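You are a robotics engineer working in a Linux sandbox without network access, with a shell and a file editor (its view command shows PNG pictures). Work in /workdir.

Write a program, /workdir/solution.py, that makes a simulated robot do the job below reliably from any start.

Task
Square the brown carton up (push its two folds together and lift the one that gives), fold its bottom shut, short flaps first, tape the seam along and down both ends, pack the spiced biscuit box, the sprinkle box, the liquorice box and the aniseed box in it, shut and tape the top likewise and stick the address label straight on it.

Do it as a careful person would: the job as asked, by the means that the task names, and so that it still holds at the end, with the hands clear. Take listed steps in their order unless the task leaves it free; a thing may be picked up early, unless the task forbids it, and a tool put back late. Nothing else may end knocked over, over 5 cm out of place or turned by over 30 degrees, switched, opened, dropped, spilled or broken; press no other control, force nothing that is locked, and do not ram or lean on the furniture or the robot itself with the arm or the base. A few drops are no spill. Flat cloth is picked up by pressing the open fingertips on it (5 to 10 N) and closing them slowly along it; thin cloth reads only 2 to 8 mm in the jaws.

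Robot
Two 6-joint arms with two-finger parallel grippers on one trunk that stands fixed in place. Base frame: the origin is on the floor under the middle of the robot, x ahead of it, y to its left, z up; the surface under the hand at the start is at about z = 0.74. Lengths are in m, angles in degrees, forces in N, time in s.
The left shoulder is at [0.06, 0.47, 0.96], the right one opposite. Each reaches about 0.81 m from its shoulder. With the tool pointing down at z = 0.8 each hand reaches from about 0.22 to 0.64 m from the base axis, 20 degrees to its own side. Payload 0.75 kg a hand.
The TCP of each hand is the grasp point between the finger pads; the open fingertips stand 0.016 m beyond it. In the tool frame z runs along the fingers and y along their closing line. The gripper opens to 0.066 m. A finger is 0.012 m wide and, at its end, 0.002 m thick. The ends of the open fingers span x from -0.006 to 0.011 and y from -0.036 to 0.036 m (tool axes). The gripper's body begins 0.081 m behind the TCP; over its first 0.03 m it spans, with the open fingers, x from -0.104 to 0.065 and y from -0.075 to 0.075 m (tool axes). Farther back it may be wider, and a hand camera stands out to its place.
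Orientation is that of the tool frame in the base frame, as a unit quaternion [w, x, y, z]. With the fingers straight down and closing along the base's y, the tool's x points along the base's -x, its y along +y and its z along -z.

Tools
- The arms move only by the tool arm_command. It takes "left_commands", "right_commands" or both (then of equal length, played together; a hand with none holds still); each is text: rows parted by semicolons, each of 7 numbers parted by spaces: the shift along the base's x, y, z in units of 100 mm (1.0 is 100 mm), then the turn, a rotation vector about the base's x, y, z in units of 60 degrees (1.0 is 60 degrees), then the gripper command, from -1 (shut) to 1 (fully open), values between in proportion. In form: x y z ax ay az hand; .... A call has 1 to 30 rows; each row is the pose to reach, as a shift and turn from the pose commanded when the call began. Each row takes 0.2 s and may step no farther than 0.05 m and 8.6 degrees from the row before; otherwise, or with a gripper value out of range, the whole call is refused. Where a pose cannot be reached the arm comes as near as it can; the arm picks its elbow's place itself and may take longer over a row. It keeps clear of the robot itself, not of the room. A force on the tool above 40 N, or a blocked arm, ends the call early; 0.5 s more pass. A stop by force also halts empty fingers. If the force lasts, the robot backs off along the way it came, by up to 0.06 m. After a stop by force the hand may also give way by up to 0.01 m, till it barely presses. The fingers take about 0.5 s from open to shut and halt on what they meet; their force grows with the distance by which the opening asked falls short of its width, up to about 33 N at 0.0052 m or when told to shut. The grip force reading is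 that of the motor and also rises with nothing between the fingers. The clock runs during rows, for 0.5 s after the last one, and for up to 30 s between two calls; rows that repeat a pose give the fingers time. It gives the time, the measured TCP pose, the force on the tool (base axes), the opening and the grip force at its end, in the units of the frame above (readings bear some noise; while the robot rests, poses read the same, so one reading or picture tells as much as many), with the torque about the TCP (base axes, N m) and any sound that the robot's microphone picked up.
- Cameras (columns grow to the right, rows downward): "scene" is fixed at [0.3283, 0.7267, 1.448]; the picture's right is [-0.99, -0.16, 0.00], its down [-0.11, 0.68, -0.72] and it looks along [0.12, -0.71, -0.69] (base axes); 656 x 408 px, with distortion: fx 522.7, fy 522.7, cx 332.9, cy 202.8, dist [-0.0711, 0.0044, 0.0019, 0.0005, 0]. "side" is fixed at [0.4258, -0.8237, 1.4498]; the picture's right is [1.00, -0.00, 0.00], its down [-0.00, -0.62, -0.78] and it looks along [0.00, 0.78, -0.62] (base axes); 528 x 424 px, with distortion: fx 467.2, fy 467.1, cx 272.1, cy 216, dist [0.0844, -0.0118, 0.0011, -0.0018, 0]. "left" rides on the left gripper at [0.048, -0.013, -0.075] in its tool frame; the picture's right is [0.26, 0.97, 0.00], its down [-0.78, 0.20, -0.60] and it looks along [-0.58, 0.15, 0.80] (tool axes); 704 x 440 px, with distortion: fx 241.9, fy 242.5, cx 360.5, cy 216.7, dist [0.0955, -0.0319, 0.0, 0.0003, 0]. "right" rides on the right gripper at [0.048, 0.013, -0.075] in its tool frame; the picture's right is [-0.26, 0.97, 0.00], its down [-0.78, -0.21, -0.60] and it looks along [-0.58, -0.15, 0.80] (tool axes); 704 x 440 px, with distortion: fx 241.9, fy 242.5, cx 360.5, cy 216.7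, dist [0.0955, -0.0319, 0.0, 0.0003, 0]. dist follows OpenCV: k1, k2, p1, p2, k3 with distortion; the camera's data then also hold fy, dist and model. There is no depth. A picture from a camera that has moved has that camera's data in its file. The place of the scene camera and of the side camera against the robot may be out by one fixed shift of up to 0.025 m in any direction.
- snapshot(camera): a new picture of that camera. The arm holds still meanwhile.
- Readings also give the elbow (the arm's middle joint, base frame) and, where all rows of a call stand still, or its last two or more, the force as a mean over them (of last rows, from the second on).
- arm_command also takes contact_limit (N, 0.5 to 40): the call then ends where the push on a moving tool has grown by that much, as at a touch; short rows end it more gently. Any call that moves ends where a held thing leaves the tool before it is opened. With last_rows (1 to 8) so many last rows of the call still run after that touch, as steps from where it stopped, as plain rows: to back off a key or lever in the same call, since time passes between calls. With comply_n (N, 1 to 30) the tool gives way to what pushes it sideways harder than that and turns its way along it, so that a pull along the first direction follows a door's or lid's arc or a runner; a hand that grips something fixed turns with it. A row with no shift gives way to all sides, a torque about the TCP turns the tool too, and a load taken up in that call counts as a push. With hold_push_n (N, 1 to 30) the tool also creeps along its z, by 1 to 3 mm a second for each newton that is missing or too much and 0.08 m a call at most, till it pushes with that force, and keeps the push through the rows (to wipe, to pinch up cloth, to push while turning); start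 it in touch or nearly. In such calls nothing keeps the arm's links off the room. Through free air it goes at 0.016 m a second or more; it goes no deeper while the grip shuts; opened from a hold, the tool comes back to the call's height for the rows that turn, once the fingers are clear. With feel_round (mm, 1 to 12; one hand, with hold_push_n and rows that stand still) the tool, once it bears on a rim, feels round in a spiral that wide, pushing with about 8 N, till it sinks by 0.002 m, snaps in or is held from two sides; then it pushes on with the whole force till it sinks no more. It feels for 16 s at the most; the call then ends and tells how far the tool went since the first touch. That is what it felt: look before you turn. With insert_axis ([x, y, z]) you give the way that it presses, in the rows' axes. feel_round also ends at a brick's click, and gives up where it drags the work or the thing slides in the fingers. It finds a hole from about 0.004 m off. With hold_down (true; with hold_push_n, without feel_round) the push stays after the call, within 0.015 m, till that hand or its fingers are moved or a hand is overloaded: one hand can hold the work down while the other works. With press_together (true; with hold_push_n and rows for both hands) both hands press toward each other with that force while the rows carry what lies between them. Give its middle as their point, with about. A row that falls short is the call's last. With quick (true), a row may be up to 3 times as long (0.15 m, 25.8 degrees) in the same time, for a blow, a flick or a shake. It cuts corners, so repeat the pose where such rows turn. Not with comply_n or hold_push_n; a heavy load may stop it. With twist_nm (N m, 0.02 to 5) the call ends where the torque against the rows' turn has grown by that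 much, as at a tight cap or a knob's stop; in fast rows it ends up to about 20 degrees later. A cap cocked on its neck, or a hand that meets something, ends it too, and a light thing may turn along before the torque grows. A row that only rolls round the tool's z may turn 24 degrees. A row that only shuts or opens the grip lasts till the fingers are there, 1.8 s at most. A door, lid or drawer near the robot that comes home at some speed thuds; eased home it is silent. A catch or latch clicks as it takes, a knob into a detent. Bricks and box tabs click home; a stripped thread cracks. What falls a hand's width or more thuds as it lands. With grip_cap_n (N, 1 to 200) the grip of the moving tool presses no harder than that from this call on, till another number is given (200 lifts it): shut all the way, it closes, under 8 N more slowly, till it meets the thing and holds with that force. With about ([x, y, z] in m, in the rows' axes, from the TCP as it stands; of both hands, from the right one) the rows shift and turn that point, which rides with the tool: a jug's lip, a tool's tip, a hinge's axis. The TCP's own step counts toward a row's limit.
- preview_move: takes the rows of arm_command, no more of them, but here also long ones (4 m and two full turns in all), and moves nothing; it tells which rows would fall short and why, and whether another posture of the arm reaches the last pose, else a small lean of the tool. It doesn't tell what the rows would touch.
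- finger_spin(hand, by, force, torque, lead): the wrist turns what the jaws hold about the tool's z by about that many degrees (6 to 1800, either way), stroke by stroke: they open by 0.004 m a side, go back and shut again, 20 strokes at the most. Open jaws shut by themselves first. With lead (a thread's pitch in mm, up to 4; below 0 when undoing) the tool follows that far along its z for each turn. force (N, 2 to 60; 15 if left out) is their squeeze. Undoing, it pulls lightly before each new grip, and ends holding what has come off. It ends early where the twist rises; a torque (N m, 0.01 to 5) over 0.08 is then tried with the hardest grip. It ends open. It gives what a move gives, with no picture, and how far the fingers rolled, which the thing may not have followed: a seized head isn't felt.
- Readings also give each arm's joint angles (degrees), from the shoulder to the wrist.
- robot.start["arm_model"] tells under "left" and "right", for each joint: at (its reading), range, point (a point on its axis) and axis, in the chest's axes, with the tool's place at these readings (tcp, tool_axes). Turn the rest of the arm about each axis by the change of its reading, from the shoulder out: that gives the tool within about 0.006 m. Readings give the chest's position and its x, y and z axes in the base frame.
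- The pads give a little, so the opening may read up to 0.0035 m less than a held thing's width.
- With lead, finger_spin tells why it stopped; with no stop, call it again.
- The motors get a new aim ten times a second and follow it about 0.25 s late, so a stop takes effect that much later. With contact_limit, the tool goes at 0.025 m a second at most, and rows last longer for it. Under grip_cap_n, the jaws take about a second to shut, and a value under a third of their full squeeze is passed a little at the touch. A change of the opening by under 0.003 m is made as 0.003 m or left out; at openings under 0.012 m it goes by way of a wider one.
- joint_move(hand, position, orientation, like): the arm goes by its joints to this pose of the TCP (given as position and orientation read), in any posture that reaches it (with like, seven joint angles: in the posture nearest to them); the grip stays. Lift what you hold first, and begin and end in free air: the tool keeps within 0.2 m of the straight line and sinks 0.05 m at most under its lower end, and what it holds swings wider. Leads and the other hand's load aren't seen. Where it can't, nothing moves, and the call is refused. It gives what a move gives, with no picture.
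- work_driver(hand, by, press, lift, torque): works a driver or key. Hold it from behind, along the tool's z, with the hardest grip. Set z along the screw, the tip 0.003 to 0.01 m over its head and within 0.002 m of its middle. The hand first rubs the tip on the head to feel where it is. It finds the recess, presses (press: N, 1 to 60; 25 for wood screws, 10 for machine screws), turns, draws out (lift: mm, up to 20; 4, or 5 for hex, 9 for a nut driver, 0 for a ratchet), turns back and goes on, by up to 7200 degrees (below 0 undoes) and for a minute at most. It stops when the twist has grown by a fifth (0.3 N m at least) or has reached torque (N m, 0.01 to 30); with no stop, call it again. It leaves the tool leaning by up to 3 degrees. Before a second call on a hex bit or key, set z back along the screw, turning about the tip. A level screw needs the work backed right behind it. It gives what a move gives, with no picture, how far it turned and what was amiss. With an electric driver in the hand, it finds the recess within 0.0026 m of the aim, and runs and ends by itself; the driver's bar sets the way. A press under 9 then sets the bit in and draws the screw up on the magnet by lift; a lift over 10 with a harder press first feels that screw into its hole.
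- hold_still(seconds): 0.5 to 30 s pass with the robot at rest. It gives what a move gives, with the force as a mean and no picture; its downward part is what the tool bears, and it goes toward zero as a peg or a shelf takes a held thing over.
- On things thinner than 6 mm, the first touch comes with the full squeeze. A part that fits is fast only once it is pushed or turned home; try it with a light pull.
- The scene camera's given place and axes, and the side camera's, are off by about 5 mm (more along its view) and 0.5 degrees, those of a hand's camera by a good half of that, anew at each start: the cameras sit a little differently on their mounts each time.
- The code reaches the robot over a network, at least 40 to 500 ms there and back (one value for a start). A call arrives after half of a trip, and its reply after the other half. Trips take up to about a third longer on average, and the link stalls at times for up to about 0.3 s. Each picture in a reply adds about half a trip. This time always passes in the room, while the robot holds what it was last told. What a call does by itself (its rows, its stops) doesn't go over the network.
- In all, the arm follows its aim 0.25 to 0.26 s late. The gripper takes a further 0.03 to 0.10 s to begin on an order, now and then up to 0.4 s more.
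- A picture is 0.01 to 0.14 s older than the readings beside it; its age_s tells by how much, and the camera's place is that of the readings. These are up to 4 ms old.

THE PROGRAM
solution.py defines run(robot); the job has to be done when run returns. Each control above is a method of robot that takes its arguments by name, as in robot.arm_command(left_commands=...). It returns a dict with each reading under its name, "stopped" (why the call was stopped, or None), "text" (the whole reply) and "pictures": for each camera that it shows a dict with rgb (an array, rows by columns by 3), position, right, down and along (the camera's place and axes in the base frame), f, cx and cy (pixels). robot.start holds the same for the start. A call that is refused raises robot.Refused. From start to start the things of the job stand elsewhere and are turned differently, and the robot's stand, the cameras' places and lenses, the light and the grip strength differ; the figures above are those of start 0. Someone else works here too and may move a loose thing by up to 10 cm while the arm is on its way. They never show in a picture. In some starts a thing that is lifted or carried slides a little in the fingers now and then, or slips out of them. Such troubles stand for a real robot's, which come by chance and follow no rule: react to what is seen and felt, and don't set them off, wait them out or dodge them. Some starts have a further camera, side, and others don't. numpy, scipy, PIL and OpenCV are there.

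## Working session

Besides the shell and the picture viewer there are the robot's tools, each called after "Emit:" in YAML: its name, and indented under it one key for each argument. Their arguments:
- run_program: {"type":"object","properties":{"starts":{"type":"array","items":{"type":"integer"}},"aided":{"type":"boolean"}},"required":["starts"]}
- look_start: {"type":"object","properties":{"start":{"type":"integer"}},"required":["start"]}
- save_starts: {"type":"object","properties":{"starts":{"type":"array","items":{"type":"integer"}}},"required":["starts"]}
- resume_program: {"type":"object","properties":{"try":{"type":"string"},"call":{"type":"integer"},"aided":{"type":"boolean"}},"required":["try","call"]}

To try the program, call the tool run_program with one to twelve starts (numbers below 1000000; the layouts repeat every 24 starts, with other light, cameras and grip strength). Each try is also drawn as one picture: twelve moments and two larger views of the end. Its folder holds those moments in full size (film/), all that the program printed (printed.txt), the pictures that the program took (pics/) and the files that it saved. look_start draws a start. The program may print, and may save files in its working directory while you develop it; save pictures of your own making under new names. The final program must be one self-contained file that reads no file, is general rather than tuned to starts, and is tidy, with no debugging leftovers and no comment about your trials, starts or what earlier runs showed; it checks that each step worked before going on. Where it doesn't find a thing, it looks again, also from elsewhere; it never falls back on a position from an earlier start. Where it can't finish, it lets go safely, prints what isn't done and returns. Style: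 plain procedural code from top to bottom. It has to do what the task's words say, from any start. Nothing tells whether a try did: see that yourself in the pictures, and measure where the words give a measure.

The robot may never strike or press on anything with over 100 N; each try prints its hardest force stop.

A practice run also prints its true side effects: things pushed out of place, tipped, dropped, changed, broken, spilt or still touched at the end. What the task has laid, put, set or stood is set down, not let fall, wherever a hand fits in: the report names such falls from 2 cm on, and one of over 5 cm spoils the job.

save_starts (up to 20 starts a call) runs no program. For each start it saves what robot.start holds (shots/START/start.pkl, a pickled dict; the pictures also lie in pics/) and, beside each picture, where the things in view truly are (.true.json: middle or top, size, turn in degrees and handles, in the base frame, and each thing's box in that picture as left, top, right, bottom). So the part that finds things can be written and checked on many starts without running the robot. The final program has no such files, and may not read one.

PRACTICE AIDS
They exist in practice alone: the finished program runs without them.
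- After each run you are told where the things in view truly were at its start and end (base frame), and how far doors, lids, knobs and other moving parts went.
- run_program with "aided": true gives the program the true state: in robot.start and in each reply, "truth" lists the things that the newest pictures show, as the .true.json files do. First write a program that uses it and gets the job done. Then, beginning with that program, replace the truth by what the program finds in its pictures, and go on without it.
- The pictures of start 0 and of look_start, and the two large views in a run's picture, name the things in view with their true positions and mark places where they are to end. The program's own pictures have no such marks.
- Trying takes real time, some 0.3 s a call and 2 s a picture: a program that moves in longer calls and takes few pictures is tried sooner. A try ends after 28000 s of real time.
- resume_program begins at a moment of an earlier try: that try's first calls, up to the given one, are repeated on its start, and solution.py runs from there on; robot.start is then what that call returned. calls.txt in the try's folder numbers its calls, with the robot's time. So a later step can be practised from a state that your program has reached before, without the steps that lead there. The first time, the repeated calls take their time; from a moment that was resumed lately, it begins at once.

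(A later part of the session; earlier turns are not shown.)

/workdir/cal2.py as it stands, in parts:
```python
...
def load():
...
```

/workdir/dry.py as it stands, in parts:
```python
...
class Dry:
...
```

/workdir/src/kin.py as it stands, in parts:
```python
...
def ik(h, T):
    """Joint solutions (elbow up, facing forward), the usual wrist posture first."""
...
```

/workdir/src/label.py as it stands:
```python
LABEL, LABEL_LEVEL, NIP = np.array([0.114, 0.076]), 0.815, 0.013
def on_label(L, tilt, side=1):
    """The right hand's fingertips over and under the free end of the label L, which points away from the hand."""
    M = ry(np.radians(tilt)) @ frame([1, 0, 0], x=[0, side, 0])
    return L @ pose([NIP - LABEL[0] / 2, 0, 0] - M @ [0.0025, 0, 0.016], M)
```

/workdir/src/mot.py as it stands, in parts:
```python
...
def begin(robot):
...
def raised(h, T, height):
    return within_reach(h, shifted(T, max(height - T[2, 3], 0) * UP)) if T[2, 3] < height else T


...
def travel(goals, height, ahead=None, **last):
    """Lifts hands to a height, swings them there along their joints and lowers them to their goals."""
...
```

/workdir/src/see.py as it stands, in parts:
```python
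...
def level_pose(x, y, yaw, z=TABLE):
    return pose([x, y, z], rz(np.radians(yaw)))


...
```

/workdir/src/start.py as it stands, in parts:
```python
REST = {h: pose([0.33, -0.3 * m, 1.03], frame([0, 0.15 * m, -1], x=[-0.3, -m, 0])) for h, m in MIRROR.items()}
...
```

```bash
cd /workdir; cat src/see.py src/cam.py src/start.py
```

```text
LONG, SHORT, DEEP, CARD = 0.24, 0.17, 0.101, 0.0035
FINGER = np.array([(x, y, z) for z, xs, ys in ((0.018, (-0.008, 0.011), (-0.002, 0.005)),
                                                (-0.035, (-0.011, 0.028), (-0.002, 0.026)),
                                                (-0.062, (-0.014, 0.034), (-0.002, 0.036)))
                   for x in xs for y in ys])
LENS = {h: pose([0.048, 0.013 * m, -0.075], frame([-0.577, -0.1535 * m, 0.802], x=[-0.257 * m, 0.966, 0]))
        for h, m in MIRROR.items()}


def clear_of_fingers(view):
    """1 where a picture isn't covered by the fingers of its own hand."""
    mask = np.ones(view['rgb'].shape[:2], np.uint8)
    if view['camera'] in HANDS:
        for side in (1, -1):
            c = at(inv(LENS[view['camera']]), (FINGER + [0, view['opening'] / 2, 0]) * [1, side, 1])
            uv = c[:, :2] / np.maximum(c[:, 2:], 0.004) * 1.04 * view['K'][0, 0] + view['K'][:2, 2]
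            cv2.fillConvexPoly(mask, cv2.convexHull(uv.astype(np.int32)), 0)
    return cv2.erode(mask, np.ones((11, 11), np.uint8))


def colours(view):
    """Redness, yellowness and brightness of each pixel."""
    if 'colours' not in view:
        f = cv2.GaussianBlur(view['rgb'].astype(np.float32), (0, 0), 0.8) + 4
        view['colours'] = np.log(f[..., 0] / f[..., 1]), np.log(f[..., 1] / f[..., 2]), f.max(2)
        view['clear'] = clear_of_fingers(view).astype(np.float32)
    return view['colours']


def ramp(v, a, b):
    return np.clip((v - a) / (b - a), 0, 1)


def card_colour(view):
    red, yellow, bright = colours(view)
    return (ramp(red, 0.0, 0.1) * ramp(red, 0.55, 0.45) * ramp(yellow, 0.1, 0.18) * ramp(yellow, 0.68, 0.55)
            * ramp(bright, 30, 50))


def table_colour(view):
    red, yellow, bright = colours(view)
    return ramp(red, 0.03, -0.04) * ramp(yellow, -0.1, -0.03) * ramp(bright, 20, 35)


def warmth(view):
    f = view['rgb'].astype(np.float32)
    return cv2.GaussianBlur(2 * f[..., 0] - f[..., 1] - f[..., 2], (0, 0), 0.6) / 100


def edge_samples(a, b, inward, spacing=0.006):
    """Points along an edge, each with a second point along it and a third inside its face."""
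    a, b = np.array(a, float), np.array(b, float)
    P = a + (b - a) * np.linspace(0.07, 0.93, max(3, int(np.linalg.norm(b - a) / spacing)))[:, None]
    return np.stack([P, P + 0.002 * unit(b - a), P + 0.002 * unit(inward)], 1)


def find_edges(view, field, samples, reach, least=0.04):
    """Searches across each edge sample for the steepest rise of a field toward its inside."""
    p, along, inside = np.moveaxis(project(view, samples), 1, 0)
    n = (along - p)[:, ::-1] * [-1, 1]
    n *= (np.sign(((inside - p) * n).sum(1)) / (np.linalg.norm(n, axis=1) + 1e-9))[:, None]
    s = np.arange(-reach - 3, reach + 3.01, 0.5)
    uv = p[:, None] + n[:, None] * s[:, None]
    seen = cv2.erode((sample(view['clear'], uv) > 0.99).astype(np.uint8), np.ones((1, 11), np.uint8), borderValue=0)
    rise = gaussian_filter1d(sample(field, uv), 1.5 if reach < 10 else 3, axis=1, order=1) * seen
    k = np.clip((rise * (1 - 0.4 * np.abs(s) / reach)).argmax(1), 1, len(s) - 2)
    i = np.arange(len(k))
    a, b, c = rise[i, k - 1], rise[i, k], rise[i, k + 1]
    good = np.flatnonzero((b > least) & (a > 0) & (c > 0))
    at_s = s[k] + np.clip(0.25 * (a - c) / np.minimum(a - 2 * b + c, -1e-6), -0.25, 0.25)
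    return good, (p + n * at_s[:, None])[good], n[good]


def edge_misses(view, P, found, T=None):
    good, uv, n = found
    return np.nan_to_num(((project(view, P[good], T) - uv) * n).sum(1), nan=50.0)


def level_pose(x, y, yaw, z=TABLE):
    return pose([x, y, z], rz(np.radians(yaw)))


def flat_outline():
    """The upper outline of the flat carton, about the middle of its lower long wall."""
    low, high, a, d, c = 2 * CARD, 0.0132, LONG / 2, LONG / 2 - SHORT, -LONG / 2 - SHORT
    edges = [edge_samples([-0.05, a + 0.0005, low], [0.05, a + 0.0005, low], [0, -1, 0]),
             edge_samples([-0.05, c - 0.0005, high], [0.05, c - 0.0005, high], [0, 1, 0])]
    for s in (1, -1):
        edges += [edge_samples([s * 0.134, a - 0.003, low], [s * 0.134, d + 0.003, high], [-s, 0, 0]),
                  edge_samples([s * 0.1372, d - 0.003, high], [s * 0.1372, c + 0.003, high], [-s, 0, 0]),
                  edge_samples([s * 0.055, a - 0.003, low], [s * 0.133, a - 0.003, low], [0, -1, 0]),
                  edge_samples([s * 0.055, c + 0.003, high], [s * 0.137, c + 0.003, high], [0, 1, 0])]
    return np.concatenate(edges)


def calibrate(views, place, doubt=(60, 60, 20)):
    """Fits joint offsets, camera mounts and the flat carton's place to pictures of its outline."""
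    cameras = sorted({v['camera'] for v in views})
    outline = flat_outline()
    spread = list(doubt) + [1.2, 0.8, 0.8, 2.5, 2.5, 5, 7, 7, 0.7] * 2
    for camera in cameras:
        spread += [3.5, 3.5, 5, 0.3, 0.3, 0.3] if camera in HANDS else [15, 15, 15, 0.6, 0.6, 0.6]
    spread = np.array(spread)

    def unpack(x):
        x = x * spread
        C = level_pose(place[0] + x[0] / 1000, place[1] + x[1] / 1000, place[2] + x[2])
        return C, dict(zip(HANDS, x[3:21].reshape(2, 9))), dict(zip(cameras, x[21:].reshape(-1, 6)))

    def misses(x):
        C, offset, mount = unpack(x)
        P = at(C, outline[:, 0])
        return [edge_misses(v, P, f, camera_pose(v, offset.get(v['camera']), mount[v['camera']]))
                for v, f in zip(views, found)]

    x = np.zeros(len(spread))
    for reach in (50, 35, 20, 10, 5, 3):
        C, offset, mount = unpack(x)
        found = []
        for v in views:
            v['T'] = camera_pose(v, offset.get(v['camera']), mount[v['camera']])
            coarse = card_colour(v) * (1 - table_colour(v))
            found.append(find_edges(v, coarse if reach > 8 else warmth(v), at(C, outline), reach))
        for _ in range(3):
            r = np.concatenate(misses(x))
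            J = np.array([np.concatenate(misses(x + d)) - r for d in np.eye(len(x)) * 0.01]).T / 0.01
            scale = max(reach / 5, 0.5)
            w = 1 / (1 + (r / scale) ** 2) / (4 * scale) ** 2
            x = x - np.linalg.solve(J.T @ (J * w[:, None]) + np.eye(len(x)), J.T @ (w * r) + x)
    agree = [int((np.abs(r) < 1).sum()) for r in misses(x)]
    return (*unpack(x), agree)


CELL = 0.004
MAP_X, MAP_Y = np.meshgrid(np.arange(0.1, 0.9, CELL), np.arange(-0.76, 0.72, CELL))


def from_above(view, field, z):
    """A field of a picture laid out on a level over the table; 0 where it isn't seen."""
    colours(view)
    return sample(field * view['clear'], project(view, np.stack([MAP_X, MAP_Y, np.full(MAP_X.shape, z)], -1)))


def best_place(score, shape, reach, yaws):
    """Where a shape (a function of x and y) fits a map best: (fit, x, y, yaw)."""
    n = int(reach / CELL)
    X, Y = np.meshgrid(np.arange(-n, n + 1) * CELL, np.arange(-n, n + 1) * CELL)
    best = (-9.0,)
    for yaw in yaws:
        c, s = np.cos(np.radians(yaw)), np.sin(np.radians(yaw))
        kernel = shape(c * X + s * Y, c * Y - s * X).astype(np.float32)
        fit = cv2.filter2D(score, -1, kernel / np.abs(kernel).sum(), borderType=cv2.BORDER_CONSTANT)
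        k = fit.argmax()
        best = max(best, (fit.flat[k], MAP_X.flat[k], MAP_Y.flat[k], yaw))
    return best


def rectangle(length, width, rim):
    def shape(x, y):
        outside = np.maximum(np.abs(x) - length / 2, np.abs(y) - width / 2)
        return (outside < 0) - 1.0 * ((outside >= 0) & (outside < rim))
    return shape


def find_flat_carton(views):
    score = sum(from_above(v, card_colour(v) - table_colour(v), TABLE + 0.01) for v in views)
    fit, x, y, yaw = best_place(np.clip(score, -1, 1), rectangle(0.272, LONG + SHORT, 0.04), 0.31, range(-45, 46, 3))
    return (*at(level_pose(x, y, yaw), [0, SHORT / 2, 0])[:2], yaw) if fit > 0.4 else None


DOWN = frame(-UP, x=[-1, 0, 0])


def survey_poses(h, target, count):
    """Poses on a hand's own side whose camera sees the target, as unlike in their joints as may be."""
    found = []
    for x in (0.28, 0.38, 0.47):
        for out in (0.17, 0.26):
            for z in (0.93, 1.04):
                place = np.array([x, target[1] - MIRROR[h] * out, z])
                for roll in range(0, 360, 30):
                    for dip in (0, 20):
                        sight = frame(target - place - [0, 0, 0.05], x=rz(np.radians(roll))[:, 0]) @ rx(np.radians(-dip))
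                        T = pose(place, sight @ LENS[h][:3, :3].T)
                        q = posture(h, T)
                        if q is not None and 15 < q[4] < 112 and abs(q[3]) < 80 and abs(q[5]) < 120 and T[2, 2] < -0.35:
                            found.append((q, T))
    Q = np.array([q for q, _ in found]) * [1.5, 1, 1, 1, 1, 0.6]
    chosen = [int(np.abs(Q - Q.mean(0)).sum(1).argmin())]
    while len(chosen) < count:
        chosen.append(int(np.linalg.norm(Q[:, None] - Q[chosen], axis=2).min(1).argmax()))
    return [found[k][1] for k in sorted(chosen, key=lambda k: -Q[k, 5])]


def sighting(h, place, target, dip=15):
    """The handiest pose from which a hand's camera at a place sees the target clear of its fingers."""
    best = (1e9, None)
    for roll in range(0, 360, 15):
        sight = frame(np.subtract(target, place), x=rz(np.radians(roll))[:, 0]) @ rx(np.radians(-dip))
        T = pose(place, sight) @ inv(LENS[h])
        q = posture(h, T)
        if q is not None and 12 < q[4] < 115:
            best = min(best, (np.abs(q - S['q'][h]).sum() + 200 * T[2, 2], roll, T))
    return best[-1]


def make_view(pic):
    """A picture with its lens and its place (camera to base)."""
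    K = np.array([[pic['f'], 0, pic['cx']], [0, pic.get('fy', pic['f']), pic['cy']], [0, 0, 1.0]])
    u, _, vt = np.linalg.svd(np.column_stack([pic['right'], pic['down'], pic['along']]))
    dist = np.zeros(5) if pic.get('dist') is None else np.array(pic['dist'], float)
    return {'rgb': np.ascontiguousarray(pic['rgb']), 'K': K, 'dist': dist, 'T': pose(pic['position'], u @ vt)}


def project(view, P, T=None):
    """Pixels of base points; NaN for points behind or far beside the camera."""
    c = at(inv(view['T'] if T is None else T), P)
    z = np.where(c[..., 2] > 0.01, c[..., 2], np.nan)
    x, y = c[..., 0] / z, c[..., 1] / z
    r2 = x * x + y * y
    r2 = np.where(r2 < 3.0, r2, np.nan)
    k1, k2, p1, p2, k3 = view['dist']
    g = 1 + r2 * (k1 + r2 * (k2 + r2 * k3))
    K = view['K']
    return np.stack([K[0, 0] * (x * g + 2 * p1 * x * y + p2 * (r2 + 2 * x * x)) + K[0, 2],
                     K[1, 1] * (y * g + p1 * (r2 + 2 * y * y) + 2 * p2 * x * y) + K[1, 2]], -1)


def rays(view, uv):
    n = cv2.undistortPoints(np.asarray(uv, float).reshape(-1, 1, 2), view['K'], view['dist']).reshape(-1, 2)
    return np.column_stack([n, np.ones(len(n))]) @ view['T'][:3, :3].T


def on_level(view, uv, z):
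    d, o = rays(view, uv), view['T'][:3, 3]
    return o + d * ((z - o[2]) / d[:, 2])[:, None]


def sample(img, uv):
    m = np.nan_to_num(uv, nan=-9.0).astype(np.float32)
    return cv2.remap(img, m[..., 0], m[..., 1], cv2.INTER_LINEAR, borderValue=0)


REST = {h: pose([0.33, -0.3 * m, 1.03], frame([0, 0.15 * m, -1], x=[-0.3, -m, 0])) for h, m in MIRROR.items()}


def survey():
    """Finds the flat carton and calibrates arms and cameras on it."""
    travel(REST, 0.95)
    views = [look(camera) for camera in S['mount']]
    place = find_flat_carton(views)
    middle = at(level_pose(*place), [0, -SHORT / 2, 0])
    for left, right in zip(*[survey_poses(h, middle, 7) for h in HANDS]):
        travel({'left': left, 'right': right}, 0.92)
        views += [look(h) for h in HANDS]
    if TR:
        c = TR['brown carton']
        C, S['offset'], S['mount'], agree = calibrate(views, (*c['centre'][:2], c['yaw'] + 90), (0.4, 0.4, 0.3))
    else:
        C, S['offset'], S['mount'], agree = calibrate(views, place)
    print(np.round(place, 3), agree, {h: o.round(1) for h, o in S['offset'].items()})
    for h in HANDS:
        aim_here(h)
    travel(REST, 0.92)
    S['C'] = C
```

```bash
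cd /workdir; cat src/sq.py src/stand.py src/flap.py src/turn.py src/tape.py src/pack.py
```

```text
CORNER = {'left': np.array([-0.003, 0, 0.016]), 'right': np.array([0.008, 0, 0.016])}


def pusher(h, y, z, lean):
    """A hand leaning outward with a corner of its fingertips at (y, z) of the lying carton."""
    a = np.radians(lean)
    M = frame([0, MIRROR[h] * np.sin(a), -np.cos(a)], x=[0, 1, 0])
    return pose(np.array([0, y, z]) - M @ CORNER[h], M)


def on_arc(C, angle, squeeze=0.003, down=0.0):
    """Both hands on the two folds while the short walls stand at an angle."""
    t = np.radians(angle)
    left, right = np.interp(angle, [25, 60, 100], [15, 32, 53]), np.interp(angle, [25, 55, 100, 135, 150], [20, 5, -30, -32, -22])
    face, past = np.radians(13 - right), 0.012
    y = -LONG / 2 - SHORT * np.cos(t) - 0.003 * np.sin(t) - past * np.sin(face) + squeeze
    z = 0.005 + SHORT * np.sin(t) - past * np.cos(face) - down
    return {'left': C @ pusher('left', LONG / 2 + CARD * np.sin(t) - squeeze, 0.011 * np.sin(np.radians(left)), left),
            'right': C @ pusher('right', y, z, right)}


def push_folds(C, height):
    """Pushes the folds together and lifts the upper one. True once the carton has opened."""
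    across = C[:3, 1]
    start = {'left': C @ pusher('left', LONG / 2 + 0.008, 0.006, 15), 'right': C @ pusher('right', -LONG / 2 - SHORT - 0.012, height, 20)}
    travel({h: shifted(T, 0.1 * UP) for h, T in start.items()}, 0.88)
    settle({h: shifted(T, 0.1 * UP) for h, T in start.items()}, 0.006)
    go({h: shifted(T, 0.02 * UP) for h, T in start.items()}, dict(start, left_grip=0.05, right_grip=0.05, step=0.006), rest=1)
    settle(start, 0.001, 3)
    lift, drag, flat, before = 0.0, [], None, None
    for _ in range(60):
        tips = {h: at(inv(C), at(tool(h), CORNER[h])) for h in HANDS}
        span, push = np.linalg.norm((tips['left'] - tips['right'])[1:]), -force('right') @ across
        if span > LONG + SHORT + 0.004:
            drag = drag[-1:] + [np.clip(push, 0, 8)]
        push -= np.mean(drag or [3])
        if span < LONG + SHORT - 0.008 and lift < 0.04:
            return False
        if flat is None and push > 4 and span < LONG + SHORT + 0.004 and before - span < 0.0007:
            flat = span
        before = span
        if flat and lift > 0.05 and span < flat - 0.005:
            return True
        if flat and (push > 8 or lift < 0.02) and lift < 0.07:
            lift += 0.005 if lift < 0.02 else 0.008
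        station = steer({'left': C @ pusher('left', 0, 0, 15), 'right': C @ pusher('right', 0, height + lift, 20)},
                        free=across, limit=0.008 if flat else 0.002)
        station['left'][2, 3] = S['aim']['left'][2, 3] + np.clip((force('left')[2] - 7) / 2500, -0.0015, 0.0015)
        station['left'][:3, 3] -= across * np.clip(tips['left'][1] - LONG / 2, 0, 0.003) * (force('left') @ across < 22)
        station['right'][:3, 3] += across * np.clip(((13 if lift < 0.07 else 19) - push) / 2000, -0.001, 0.002 + lift / 30)
        if not go(station, rest=1, may_stop=True):
            return False
        show('%.0f %.1f %.0f' % (lift * 1000, span * 1000, push), 1)
    return False


def on_flap(T, bend):
    """The right hand on the upper long flap of the lying tube T, with that flap bent outward."""
    flap = T @ pose([-DEEP / 2, 0, SHORT / 2 + CARD / 2], ry(np.radians(bend)))
    return flap @ pose([0.016 - FLAP, 0, 0], frame(rz(np.radians(25))[:, 0], x=[0, -1, 0]))


def stand_up(T, E):
    """Takes the lying tube T by a flap and rolls it on to its top flaps at E."""
    low = shifted(on_flap(T, 25), -0.012 * UP)
    edge = np.array([RIM + FLAP, 0, -SHORT / 2 - CARD])
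    start, end = at(T, edge), at(E, [-SHORT / 2 - CARD, 0, -RIM - FLAP])
    way = []
    for a in range(10, 91, 10):
        s = min(a / 60, 1)
        R = between(T, E, s)[:3, :3] @ ry(np.radians(a))
        tube = pose(start + s * (end - start) + 0.015 * np.sin(np.pi * s) * UP - R @ edge, R)
        way.append(on_flap(tube, np.interp(a, [0, 60, 90], [25, 20, 0])))
    travel({'right': backed(low, 0.05)}, 1.02, {'right': [low] + way}, right_grip=OPEN)
    go({'right': shifted(low, -0.012 * UP), 'step': 0.012}, {'rows': 1}, {'right': low, 'right_grip': 0.03},
       {'right': on_flap(T, 25), 'right_grip': SHUT, 'rows': 3}, rest=3)
    go(*[{'right': A} for A in way], step=0.02, turn=5, rest=1)
    release('right')


RIM, FLAP, TOP = DEEP / 2, 0.0868, 0.0525
OUT = {h: np.array([0, -m, 0]) for h, m in MIRROR.items()}


def leaning(h, lean):
    """A hand leaning toward its own end of the carton, with its fingers closing across the carton."""
    a = np.radians(lean)
    return frame(-OUT[h] * np.sin(a) - UP * np.cos(a), x=OUT[h])


def on_short_flap(h, E, angle, across, r, lean, aside=0):
    """Shut fingertips on the outside of the short flap at a hand's own end of the carton E."""
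    a, M = np.radians(angle), ry(np.radians(aside)) @ leaning(h, lean)
    p = [across, 0, RIM - CARD] + OUT[h] * (LONG / 2 - r * np.sin(a) + CARD * np.cos(a)) + UP * (r * np.cos(a) + CARD * np.sin(a))
    return E @ pose(p - M @ [np.interp(angle + lean, [85, 95], [-0.003, 0.008]), 0, 0.016], M)


def holding_near_flap(h, E, angle=0):
    hinge = E @ pose([-SHORT / 2 - CARD / 2, 0, RIM], ry(np.radians(angle)))
    return hinge @ pose(0.09 * OUT[h] + (FLAP - 0.014) * UP, leaning(h, 40))


def on_long_flap(h, E, angle, side):
    """Shut fingertips on the outside of the near (side: -1) or far (1) long flap of the carton E."""
    a, M = np.radians(angle), leaning(h, 40)
    p = 0.06 * OUT[h] + [side * (SHORT / 2 - 0.07 * np.sin(a) + CARD * np.cos(a)), 0, RIM + 0.07 * np.cos(a) + CARD * np.sin(a)]
    return E @ pose(p - M @ [0.008, 0, 0.016], M)


def overbend_right_flap(E, floppy):
    """The left hand holds the carton by its near flap while the right one bends its short flap far in."""
    hold, high = holding_near_flap('left', E), E[2, 3] + RIM + FLAP + 0.04
    deep = [on_short_flap('right', E, a, 0, np.interp(a, [90, 150], [0.068, 0.06]), np.interp(a, [60, 175], [25, -12]))
            for a in range(-25, 166, 10)]
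    square = on_short_flap('right', E, 2, 0.05, 0.06, 25)
    outside = shifted(square, E[:3, :3] @ OUT['right'] * 0.05)
    travel({'left': backed(hold, 0.05), 'right': outside if floppy else deep[0]}, high, {'left': [hold], 'right': deep}, right_grip=SHUT)
    grasp('left', hold)
    if floppy:
        first = [on_short_flap('right', E, a, -0.066, 0.068, 25, 20) for a in range(-25, 76, 10)]
        go({'right': square, 'step': 0.012}, {'right': square, 'rows': 2}, {'right': first[0]})
        dprint('sq')
        go(*[{'right': T} for T in first + first[:3:-1]], step=0.012)
        dprint('first')
        deep = deep[4:]
    go(*[{'right': T} for T in deep[:-8]], step=0.012)
    dprint('R90')
    go(*[{'right': T} for T in deep[-8:]], step=0.012, rest=2)
    dprint('Rmax')
    go(*[{'right': T} for T in deep[:-12:-1]], step=0.015)
    release('left')
    dprint('Rrest')


def fold_the_rest(E):
    """The left hand holds its short flap down until the near long flap lies over it; then the far flap follows."""
    high = E[2, 3] + RIM + FLAP + 0.04
    near = [holding_near_flap('right', E, a) for a in range(0, 51, 10)]
    short = [on_short_flap('left', E, a, 0.015, np.interp(a, [30, 90], [0.065, 0.05]), np.interp(a, [0, 80], [30, 45]))
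             for a in range(-25, 106, 10)]
    travel({'left': short[0], 'right': backed(near[0], 0.05)}, high, {'left': short, 'right': near}, left_grip=SHUT)
    grasp('right', near[0])
    go(*[{'left': T} for T in short], step=0.01, rest=1)
    dprint('L')
    go(*[{'right': T} for T in near], turn=4, rest=1)
    dprint('near')
    go({'left': backed(short[-1], 0.07)})
    far = [on_long_flap('left', E, a, 1) for a in range(-25, 96, 10)]
    travel({'left': far[0]}, high, {'left': far})
    go(*[{'left': T} for T in far], step=0.01, rest=1)
    dprint('far')
    go({'right': near[2]}, turn=5)
    release('right', gap=0.03)
    last = [on_long_flap('right', E, a, -1) for a in range(5, 96, 10)]
    travel({'right': last[0]}, high, {'right': last}, right_grip=SHUT)
    go(*[{'right': T} for T in last], step=0.01, rest=2)
    dprint('both')
    go(*[{'left': far[k - 1], 'right': last[k - 1]} for k in range(-1, -7, -1)], step=0.015)
    dprint('rest')


END, SIDE = LONG / 2 + CARD, SHORT / 2 + CARD


def on_corners(E, gap, tilt=58):
    """Both hands with open fingers astride two opposite upright edges of the carton E."""
    goals, t = {}, np.radians(tilt)
    for h in HANDS:
        out = -MIRROR[h] * unit([1, 1, 0])
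        M = frame(-out * np.cos(t) - UP * np.sin(t), x=-UP)
        corner = -MIRROR[h] * np.array([SIDE, END, 0]) + 0.005 * UP
        goals[h] = E @ pose(corner + out * (gap - OPEN / 2) - M @ [-0.003, 0, 0.016], M)
    return goals


def shove(E, goal):
    """Slides the carton from E to a goal."""
    way = [on_corners(between(E, goal, s), -0.003) for s in np.linspace(0, 1, 7)]
    travel(on_corners(E, 0.05), E[2, 3] + 0.15, {h: [s[h] for s in way] for h in HANDS}, left_grip=OPEN, right_grip=OPEN)
    settle(on_corners(E, 0.05), 0.003)
    go(on_corners(E, 0.015), dict(way[0], step=0.007), rest=1)
    dprint('caged')
    go(*way[1:], step=0.015, turn=6, rest=2)
    dprint('shoved')
    go(dict(on_corners(goal, 0.015), step=0.007), on_corners(goal, 0.05))


def pinching(F, tilt, gap):
    """Both hands with open fingertips end-on at the end walls of a carton, on the y axis of F."""
    goals, t = {}, np.radians(tilt)
    for h in HANDS:
        M = frame(-OUT[h] * np.cos(t) - UP * np.sin(t), x=-UP)
        goals[h] = F @ pose(OUT[h] * (END + gap) - M @ [0, 0, 0.016], M)
    return goals


def rolled(place, angle, lift=0.0):
    """The carton over a place on the table, rolled by an angle from standing on its bottom."""
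    M = ry(np.radians(angle))
    corners = np.array([(x, 0, z) for x in (-SIDE, SIDE) for z in (-TOP, RIM + FLAP)]) @ M.T
    return place @ pose([-corners[:, 0].mean(), 0, lift - corners[:, 2].min()], M)


def quarter_roll(start, end, first, last, point):
    """Pinches the carton at a point of its end walls and rolls it from one angle and place to another."""
    way = []
    for s in np.linspace(0, 1, 13):
        angle = first + (last - first) * np.clip(1.2 * s - 0.1, 0, 1)
        C = rolled(between(start, end, s), angle, np.interp(s, [0, 0.1, 0.85, 1], [0, 0.03, 0.03, -0.002]))
        way.append((C @ pose(point, ry(np.radians(-last))), np.interp(s, [0.5, 1], [0, 15])))
    stations = [pinching(*w, -0.018) for w in way]
    travel(pinching(*way[0], 0.03), 1.0, {h: [s[h] for s in stations] for h in HANDS}, left_grip=0.056, right_grip=0.056)
    settle(pinching(*way[0], 0.03), 0.003)
    go(pinching(*way[0], 0.01), dict(stations[0], step=0.007), rest=1)
    dprint('pinched')
    go(*stations[1:], step=0.015, turn=6, rest=2)
    dprint('carried')
    go(dict(pinching(way[-1][0], 20, 0.008), step=0.007), pinching(way[-1][0], 25, 0.035))


def turn_over(E, goal, sg=1):
    start, end = [shifted(F, (TABLE - F[2, 3]) * UP) for F in (E, goal)]
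    quarter_roll(start, end, 180 * sg, 90 * sg, [-0.035 * sg, 0, -0.005])
    quarter_roll(end, end, 90 * sg, 0, [-0.045 * sg, 0, 0.032])


ROLLER, ROLLER_RADIUS = np.array([0.143, -0.049, 0.0]), 0.012
ON_HANDLE = pose([-0.04, -0.016, -0.006], frame([0.616, 0, -0.788], x=[1, 0, 0]))
PAST_END, LEG, STEEP, LOW = END + ROLLER_RADIUS, 0.075, 100, 25


def gun_at(E, across, along, height, angle):
    """The right hand, with the gun's roller at this place over the top of the carton E and its handle raised by an angle."""
    a = np.radians(angle)
    M = frame([-1, 0, 0], x=[0, -np.cos(a), -np.sin(a)])
    return E @ pose([across, along, TOP + height] - M @ ROLLER, M) @ S['held']


def roller(E, T):
    return at(inv(E) @ T @ inv(S['held']), ROLLER) - TOP * UP


def roll(E, along, height, angle, step=0.006):
    """Shifts the roller's aim and steers it on to the seam. Gives where it has got to and the torque on the hand."""
    aim = roller(E, S['aim']['right']) + [-0.6 * roller(E, tool('right'))[0], along, height]
    go({'right': gun_at(E, *aim, angle)}, step=step, turn=4, rest=1)
    st(aim)
    return (*roller(E, tool('right'))[1:], np.array(S['read']['right_ft_torque']) @ E[:3, 0])


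def bear_on(E, way, angle, torque):
    """Moves the roller's aim in steps until the torque on the hand has passed a value."""
    for _ in range(10):
        along, height, now = roll(E, *way, angle)
        if now / torque > 1:
            return along, height
    raise RuntimeError('the tape gun does not bear on the carton')


def on_both_flaps(E, height):
    M = leaning('left', 40)
    return E @ pose([0, 0.05, TOP + height] - M @ [0.008, 0, 0.016], M)


def on_top(E, height):
    """The left hand's shut fingertips on the far half of the carton's top, out of the gun's way."""
    M = rz(np.radians(-65)) @ leaning('left', 50)
    return E @ pose([0.06, 0.02, TOP + height] - M @ [0.008, 0, 0.016], M)


def press_down(T, newtons):
    """Sinks the left hand toward a pose under the surface until it pushes with a force."""
    for _ in range(10):
        if force('left')[2] > newtons and tool('left')[2, 3] < T[2, 3] + 0.014:
            return
        go(steer({'left': T}, limit=0.006), rest=1)


def hold_flaps(E):
    settle({'left': on_both_flaps(E, 0.07)})
    go({'left': on_both_flaps(E, 0.025)}, step=0.012, rest=1)
    go({'left_grip': 0.04, 'rows': 2})
    press_down(on_both_flaps(E, -0.01), 15)


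def lay_tape(E):
    """Rolls the tape up the right end, along the seam and down the left end, and cuts it."""
    start = np.array([-PAST_END - 0.012, -LEG - 0.004])
    go({'right': gun_at(E, 0, *start, STEEP)}, step=0.012, rest=1)
    for _ in range(2):
        y, z, free = roll(E, *(start - roller(E, tool('right'))[1:]), STEEP)
    roll(E, 0.02, 0, STEEP)
    y, z = bear_on(E, (0.005, 0), STEEP, free - 0.62)
    y, z, torque = roll(E, 0, -0.006 - z, STEEP)
    for _ in range(8):
        if torque < free - 0.2 or z < 0.012:
            y, z, torque = roll(E, -0.001, 0.007, STEEP)
    roll(E, 0.008, 0, STEEP)
    roll(E, 0, -0.008, STEEP)
    y, top = bear_on(E, (0.002, -0.004), STEEP, free + 0.33)
    y, z, _ = roll(E, -0.04 - y, 0, STEEP)
    aside = shifted(on_top(E, 0.05), E[:3, :3] @ [0.03, 0.03, 0])
    go({'left': tool('left')}, {'left': on_both_flaps(E, 0.05)}, {'left': aside, 'left_grip': SHUT}, step=0.015)
    y, z, _ = roll(E, 0.02 - y, 0, STEEP)
    y, z, _ = roll(E, 0.08 - y, 0, STEEP)
    roll(E, 0, 0.004, 60)
    roll(E, 0, 0.004, LOW)
    y, top = bear_on(E, (0.002, -0.004), LOW, free - 0.35)
    go({'left': on_top(E, 0.02)}, {'left': on_top(E, 0), 'step': 0.008}, rest=1)
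    press_down(on_top(E, -0.01), 20)
    y, z, _ = roll(E, END - 0.015 - y, 0, LOW)
    top = before = z
    for _ in range(14):
        if z > top - 0.014:
            before, (y, z, _) = z, roll(E, 0.004, min(z - before, 0), LOW)
    roll(E, -0.01, 0, LOW)
    y, z = bear_on(E, (-0.005, 0), LOW, free + 0.65)
    y, z, _ = roll(E, 0, (-LEG - z) / 2, LOW)
    roll(E, 0, -LEG - z, LOW)
    roll(E, 0.004, 0.022, LOW + 5)
    for angle in (38, 45, 52):
        roll(E, 0, 0.001, angle)
    roll(E, 0.04, 0.005, angle)
    go({'right': gun_at(E, 0, PAST_END + 0.06, 0.06, angle)}, step=0.02)
    go({'left': tool('left')}, {'left': aside}, step=0.015)


def fetch_gun(G):
    H = G @ ON_HANDLE
    travel({'right': shifted(H, 0.06 * UP)}, 0.95, right_grip=0.05)
    grasp('right', H)
    go({'right': shifted(H, 0.08 * UP)}, step=0.01, rest=2)


def return_gun(G):
    H = G @ ON_HANDLE
    travel({'right': shifted(H, 0.07 * UP)}, 1.17)
    go({'right': H}, step=0.008, rest=2)
    go({'right_grip': 0.05, 'rows': 3}, {'right': shifted(H, 0.06 * UP)}, step=0.02)


BOXES = {'spiced biscuit box': np.array([0.14, 0.055, 0.04]), 'sprinkle box': np.array([0.11, 0.055, 0.04]),
         'liquorice box': np.array([0.075, 0.05, 0.03]), 'aniseed box': np.array([0.08, 0.045, 0.032])}
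SLOTS = dict(zip(BOXES, ((0.023, 0.0), (-0.02, 0.0), (0.024, 0.04), (-0.022, 0.04))))
GENTLE = 11
DECK = (pose([-0.35, 0, 0]), (1.02, 2.0, 0.86))


def lattice(xs, ys, zs, n=4):
    return np.array(list(itertools.product(*[np.linspace(*r, n) for r in (xs, ys, zs)])))


def hand_points(gap):
    """Points on a hand's fingers, rail, cameras and wrist, in the tool frame."""
    fingers = [(x, s * (gap / 2 + y), 0.016 - d) for d in np.linspace(0, 0.085, 8) for s in (1, -1)
               for x in (-0.003 - 0.4 * min(d, 0.05), 0.008 + 0.27 * d) for y in (0, 0.002 + 0.4 * min(d, 0.06))]
    return np.vstack([fingers, lattice((-0.025, 0.025), (-0.075, 0.075), (-0.095, -0.075), 5),
                      lattice((0.03, 0.063), (-0.025, 0.025), (-0.1, -0.072), 3),
                      lattice((-0.12, -0.05), (-0.022, 0.022), (-0.14, -0.095), 3),
                      lattice((-0.033, 0.033), (-0.033, 0.033), (-0.22, -0.1), 4)])


def distance_to(solid, points):
    """How far points lie outside a cuboid, given by the pose of its base's middle and its size."""
    B, size = solid
    return (np.abs(at(inv(B), points) - [0, 0, size[2] / 2]) - np.array(size) / 2).max(-1)


def can_follow(h, poses, least=6):
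    return (max(np.linalg.norm(T[:3, 3] - T[:3, 2] * HAND - SHOULDER[h]) for T in poses) < 0.595
            and any(leeway(h, q, poses) > least for q in postures(h, poses[0])))


def box_holds(size):
    """Ways to hold a box across its width, the plainest first: the hand in the box's frame, and a roll allowed at the grasp."""
    holds = []
    for lean, roll, along in itertools.product(range(0, 51, 5), (0, -10, 10), (0, size[0] / 2 - 0.018)):
        M = ry(np.radians(lean)) @ frame(-UP, x=[1, 0, 0])
        tip = np.array([along - 0.008 * np.tan(np.radians(lean)), 0, max(size[2] - 0.022, 0.011)])
        holds.append((lean / 5 + abs(roll) / 2 + 5 * (along > 0), pose(tip - M @ [0.003, 0, 0.016], M), roll))
    return [hold[1:] for hold in sorted(holds, key=lambda hold: hold[0])]


def on_box(B, size, hold, roll):
    middle = [0, 0, size[2] / 2]
    return B @ pose(middle, rx(np.radians(roll))) @ inv(pose(middle)) @ hold


def ways_to_pick(B, size, others):
    """Each hand, box pose and hold with which a box can be taken from among other things."""
    far = max(B[0, 3] + 0.07, 0.65)
    for hold, roll in box_holds(size):
        for h, F in itertools.product(HANDS, (B, B @ pose([0, 0, 0], rz(np.pi)))):
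            T = on_box(F, size, hold, roll)
            points = at(T, hand_points(OPEN))
            if (points[:, 0].max() < far and all(distance_to(o, points).min() > 0.004 for o in [DECK, *others])
                    and can_follow(h, [backed(T, 0.05), T, shifted(T, 0.02 * UP)])):
                yield h, F, hold, roll


def way_in(h, E, name, hold):
    """A hand's poses that bring a box down between the flaps to its slot, or None if there is no room."""
    size, (edge, level) = BOXES[name], SLOTS[name]
    side, M = np.sign(edge), rz(np.radians(-90 * MIRROR[h]))
    for y in (0.04, 0.03, 0.02, 0.01):
        fits = []
        for tilt in range(19, 32, 2):
            roll = ry(np.radians(-tilt * side))
            T = pose(np.array([edge, y, level + CARD - RIM]) + roll @ [side * size[1] / 2, 0, 0], roll @ M) @ hold
            inside = at(T, hand_points(size[1] + 0.008))
            room = [SHORT / 2, LONG / 2] - np.abs(inside[inside[:, 2] < RIM + FLAP + 0.005, :2]).max(0)
            fits.append((min(room[0], 0.008) if room[1] > 0.008 else 0, -tilt, T))
        room, _, T = max(fits)
        way = [pose([0, y, RIM + FLAP + z], M) @ hold for z in (0.015, -0.02)]
        way = [E @ A for A in way + [shifted(T, z * UP) for z in (0.115 - level, 0.02, 0.001)]]
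        if room > 0.004 and y - size[0] / 2 > -0.032 and can_follow(h, way):
            return way
    return None


def pick_box(h, B, size, hold, roll):
    """Takes a box gently and lifts it. False if it isn't in the fingers."""
    T = on_box(B, size, hold, roll)
    go({h: backed(T, 0.045)}, step=0.02, rest=1)
    settle({h: backed(T, 0.045)})
    if go({h: T}, step=0.01, rest=1, may_stop=True):
        go({h + '_grip': SHUT, 'rows': 3}, grip_cap_n=GENTLE, rest=3)
        dprint('gripped %.1f %.1f' % (opening(h) * 1000, S['read'][h + '_finger_force']))
        if abs(opening(h) - size[1]) < 0.005 and go({h: raised(h, T, T[2, 3] + 0.07)}, step=0.012, may_stop=True):
            return abs(opening(h) - size[1]) < 0.005
    return False


def let_go_of_box(h, size):
    go({h + '_grip': min(size[1] + 0.011, OPEN), 'rows': 3}, {h: backed(S['aim'][h], 0.03)}, step=0.008, grip_cap_n=200)


def put_in(h, way, size):
    travel({h: way[0]}, way[0][2, 3], {h: way})
    settle({h: way[0]}, 0.002)
    go(*[{h: T} for T in way[1:-1]], step=0.015, rest=1)
    dprint('low')
    go({h: way[-1]}, step=0.007, rest=1)
    dprint('down')
    let_go_of_box(h, size)
    go({h: shifted(way[2], 0.01 * UP)}, {h: way[1]}, {h: way[0]}, step=0.02)


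def put_down(h, B, size, hold):
    T = B @ hold
    travel({h: shifted(T, 0.03 * UP)}, T[2, 3] + 0.07, {h: [T]})
    go({h: T}, step=0.008, rest=1)
    let_go_of_box(h, size)
    go({h: backed(T, 0.06)})


def swing_round(B, size):
    """Pushes on one end of a box that lies too far off until it points at the nearer shoulder."""
    h = min(HANDS, key=lambda h: np.linalg.norm(B[:3, 3] - SHOULDER[h]))
    out = unit((B[:3, 3] - SHOULDER[h]) * [1, 1, 0])
    F = B if B[:3, 0] @ out > 0 else B @ pose([0, 0, 0], rz(np.pi))
    turn = np.arctan2(F[:3, 1] @ out, F[:3, 0] @ out)
    lever = size[0] / 2 - 0.008
    pivot = pose([-(size[0] ** 2 + size[1] ** 2) / 14 / lever, 0, 0])
    M = frame(out - UP, x=-UP)

    def touching(angle, gap):
        tip = at(F @ pivot @ pose([0, 0, 0], rz(angle)) @ inv(pivot), [lever, -np.sign(turn) * (size[1] / 2 + gap), 0.016])
        return within_reach(h, pose(tip - M @ [-0.003, 0, 0.016], M))

    way = [touching(a, 0.002) for a in np.linspace(0, turn - np.sign(turn) * min(0.3, abs(turn) / 2), 7)]
    start = touching(0, 0.018)
    travel({h: backed(start, 0.05)}, 0.98, {h: way}, **{h + '_grip': SHUT})
    go({h: start}, step=0.015, rest=1)
    settle({h: start})
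    go(*[{h: T} for T in way], step=0.006, rest=1)
    go({h: backed(way[-1], 0.06)}, step=0.02)
```

```bash
cd /workdir; cat > t5.py <<'E'
PARTS='kin cam mot see start sq stand flap turn tape pack label'.split()
exec(open('dry.py').read())
import pickle,glob
st_=pickle.load(open(glob.glob('runs/095_*/**/mark_taped.pkl',recursive=True)[0],'rb'))
TRU=st_['TR'];t=TRU['address label'];print(t);print(TRU['label feeder']);print(TRU['brown carton']);print(st_['S']['q'],st_['S']['offset'])
L=level_pose(*t['centre'][:2],t['yaw']+90,LABEL_LEVEL)
R=Dry();begin(R);travel(REST,1.05);R.log=[]
for side in (1,-1):
  for tilt in (25,35,45):
    T=on_label(L,tilt,side)
    print(side,tilt,[q.round() for q in ik('right',T)],[q.round() for q in ik('right',raised('right',T,0.98))],[q.round() for q in ik('right',raised('right',T,0.9))])
E
python3 t5.py; tail -30 runs/098_start18/printed.txt; cat runs/098_start18/calls.txt | tail -4 | cut -c1-300
```

```text
{'name': 'address label', 'centre': [0.665, -0.32, 0.815], 'size': [0.076, 0.114, 0.0], 'yaw': -90.0, 'tilt': 0, 'foot_top_z': [0.814, 0.816], 't': 401}
{'name': 'label feeder', 'centre': [0.691, -0.32, 0.777], 'size': [0.12, 0.118, 0.075], 'yaw': -90.0, 'tilt': 0, 'foot_top_z': [0.74, 0.815], 't': 401}
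{'name': 'brown carton', 'centre': [0.448, -0.037, 0.792], 'size': [0.24, 0.101, 0.004], 'yaw': -45.0, 'tilt': 90, 'foot_top_z': [0.742, 0.843], 't': 401}
{'left': array([ 28.024, -10.044, 107.408,   7.674,  78.704, -46.347]), 'right': array([ 27.194,  -7.984, 105.177,   7.725,  78.983, -47.155])} {'left': array([-0.973, -0.228, -0.052,  3.045,  0.695,  1.459,  1.782,  2.428,  0.452]), 'right': array([ -0.876,   0.476,  -0.842,   2.997,  -2.152,  -0.683, -10.131,  -3.601,  -0.01 ])}
1 25 [array([  22.,   38.,  109., -145.,   36., -110.]), array([ 22.,  38., 109.,  35., -36.,  70.])] [array([  22.,   17.,  107., -108.,   21., -151.]), array([ 22.,  17., 107.,  72., -21.,  29.])] [array([  22.,   26.,  110., -133.,   28., -124.]), array([ 22.,  26., 110.,  47., -28.,  56.])]
1 35 [array([  21.,   35.,  106., -128.,   22., -128.]), array([ 21.,  35., 106.,  52., -22.,  52.])] [array([ 21.,  17., 100., -60.,  20., 161.]), array([ 21.,  17., 100., 120., -20., -19.])] [array([  21.,   25.,  105.,  -99.,   17., -158.]), array([ 21.,  25., 105.,  81., -17.,  22.])]
1 45 [array([ 20.,  34., 100., 102., -14.,   2.])] [array([ 20.,  19.,  92., -29.,  30., 130.]), array([ 20.,  19.,  92., 151., -30., -50.])] [array([ 20.,  25.,  98., -46.,  19., 149.]), array([ 20.,  25.,  98., 134., -19., -31.])]
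-1 25 [array([  23.,   38.,  109., -144.,   36.,   69.]), array([  23.,   38.,  109.,   36.,  -36., -111.])] [array([  23.,   17.,  106., -107.,   21.,   28.]), array([  23.,   17.,  106.,   73.,  -21., -152.])] [array([  23.,   27.,  109., -132.,   28.,   55.]), array([  23.,   27.,  109.,   48.,  -28., -125.])]
-1 35 [array([  22.,   35.,  105., -126.,   22.,   51.]), array([  22.,   35.,  105.,   54.,  -22., -129.])] [array([ 22.,  17., 100., -60.,  20., -18.]), array([ 22.,  17., 100., 120., -20., 162.])] [array([ 22.,  25., 104., -98.,  18.,  21.]), array([  22.,   25.,  104.,   82.,  -18., -159.])]
-1 45 [array([ 20.,  34.,  99., -77.,  15.,   1.])] [array([ 20.,  19.,  91., -30.,  30., -49.]), array([ 20.,  19.,  91., 150., -30., 131.])] [array([ 20.,  26.,  97., -47.,  20., -30.]), array([ 20.,  26.,  97., 133., -20., 150.])]
  TEXT 403 right hand out of reach, approached as far as the arm can: row 3 (row 3: joint 6 at its end (1 is at the shoulder); short by 0.027 m and 0.0 degrees)
Traceback (most recent call last):
  File "solution.py", line 1263, in run
    travel({'right':shifted(start,0.03*UP),'left':sighting('left',[0.5,-0.05,0.9],L[:3,3]+[-0.05,0,0],20)},0.98,{'right':[T]+way},right_grip=0.026,left_grip=OPEN)
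    ~~~~~~^^^^^^^^^^^^^^^^^^^^^^^^^^^^^^^^^^^^^^^^^^^^^^^^^^^^^^^^^^^^^^^^^^^^^^^^^^^^^^^^^^^^^^^^^^^^^^^^^^^^^^^^^^^^^^^^^^^^^^^^^^^^^^^^^^^^^^^^^^^^^^^^^^^^^^^^
  File "solution.py", line 378, in travel
    go(up, *swing(ends, height), dict(goals, step=0.025, **last), rest=1)
    ~~^^^^^^^^^^^^^^^^^^^^^^^^^^^^^^^^^^^^^^^^^^^^^^^^^^^^^^^^^^^^^^^^^^^
  File "solution.py", line 301, in go
    raise RuntimeError('a move was cut short: %s' % (S['read']['stopped'] or 'out of reach'))
RuntimeError: a move was cut short: out of reach
400 865.4 s snapshot
401 866.2 s snapshot
402 873.3 s arm_command
403 874.7 s arm_command
```

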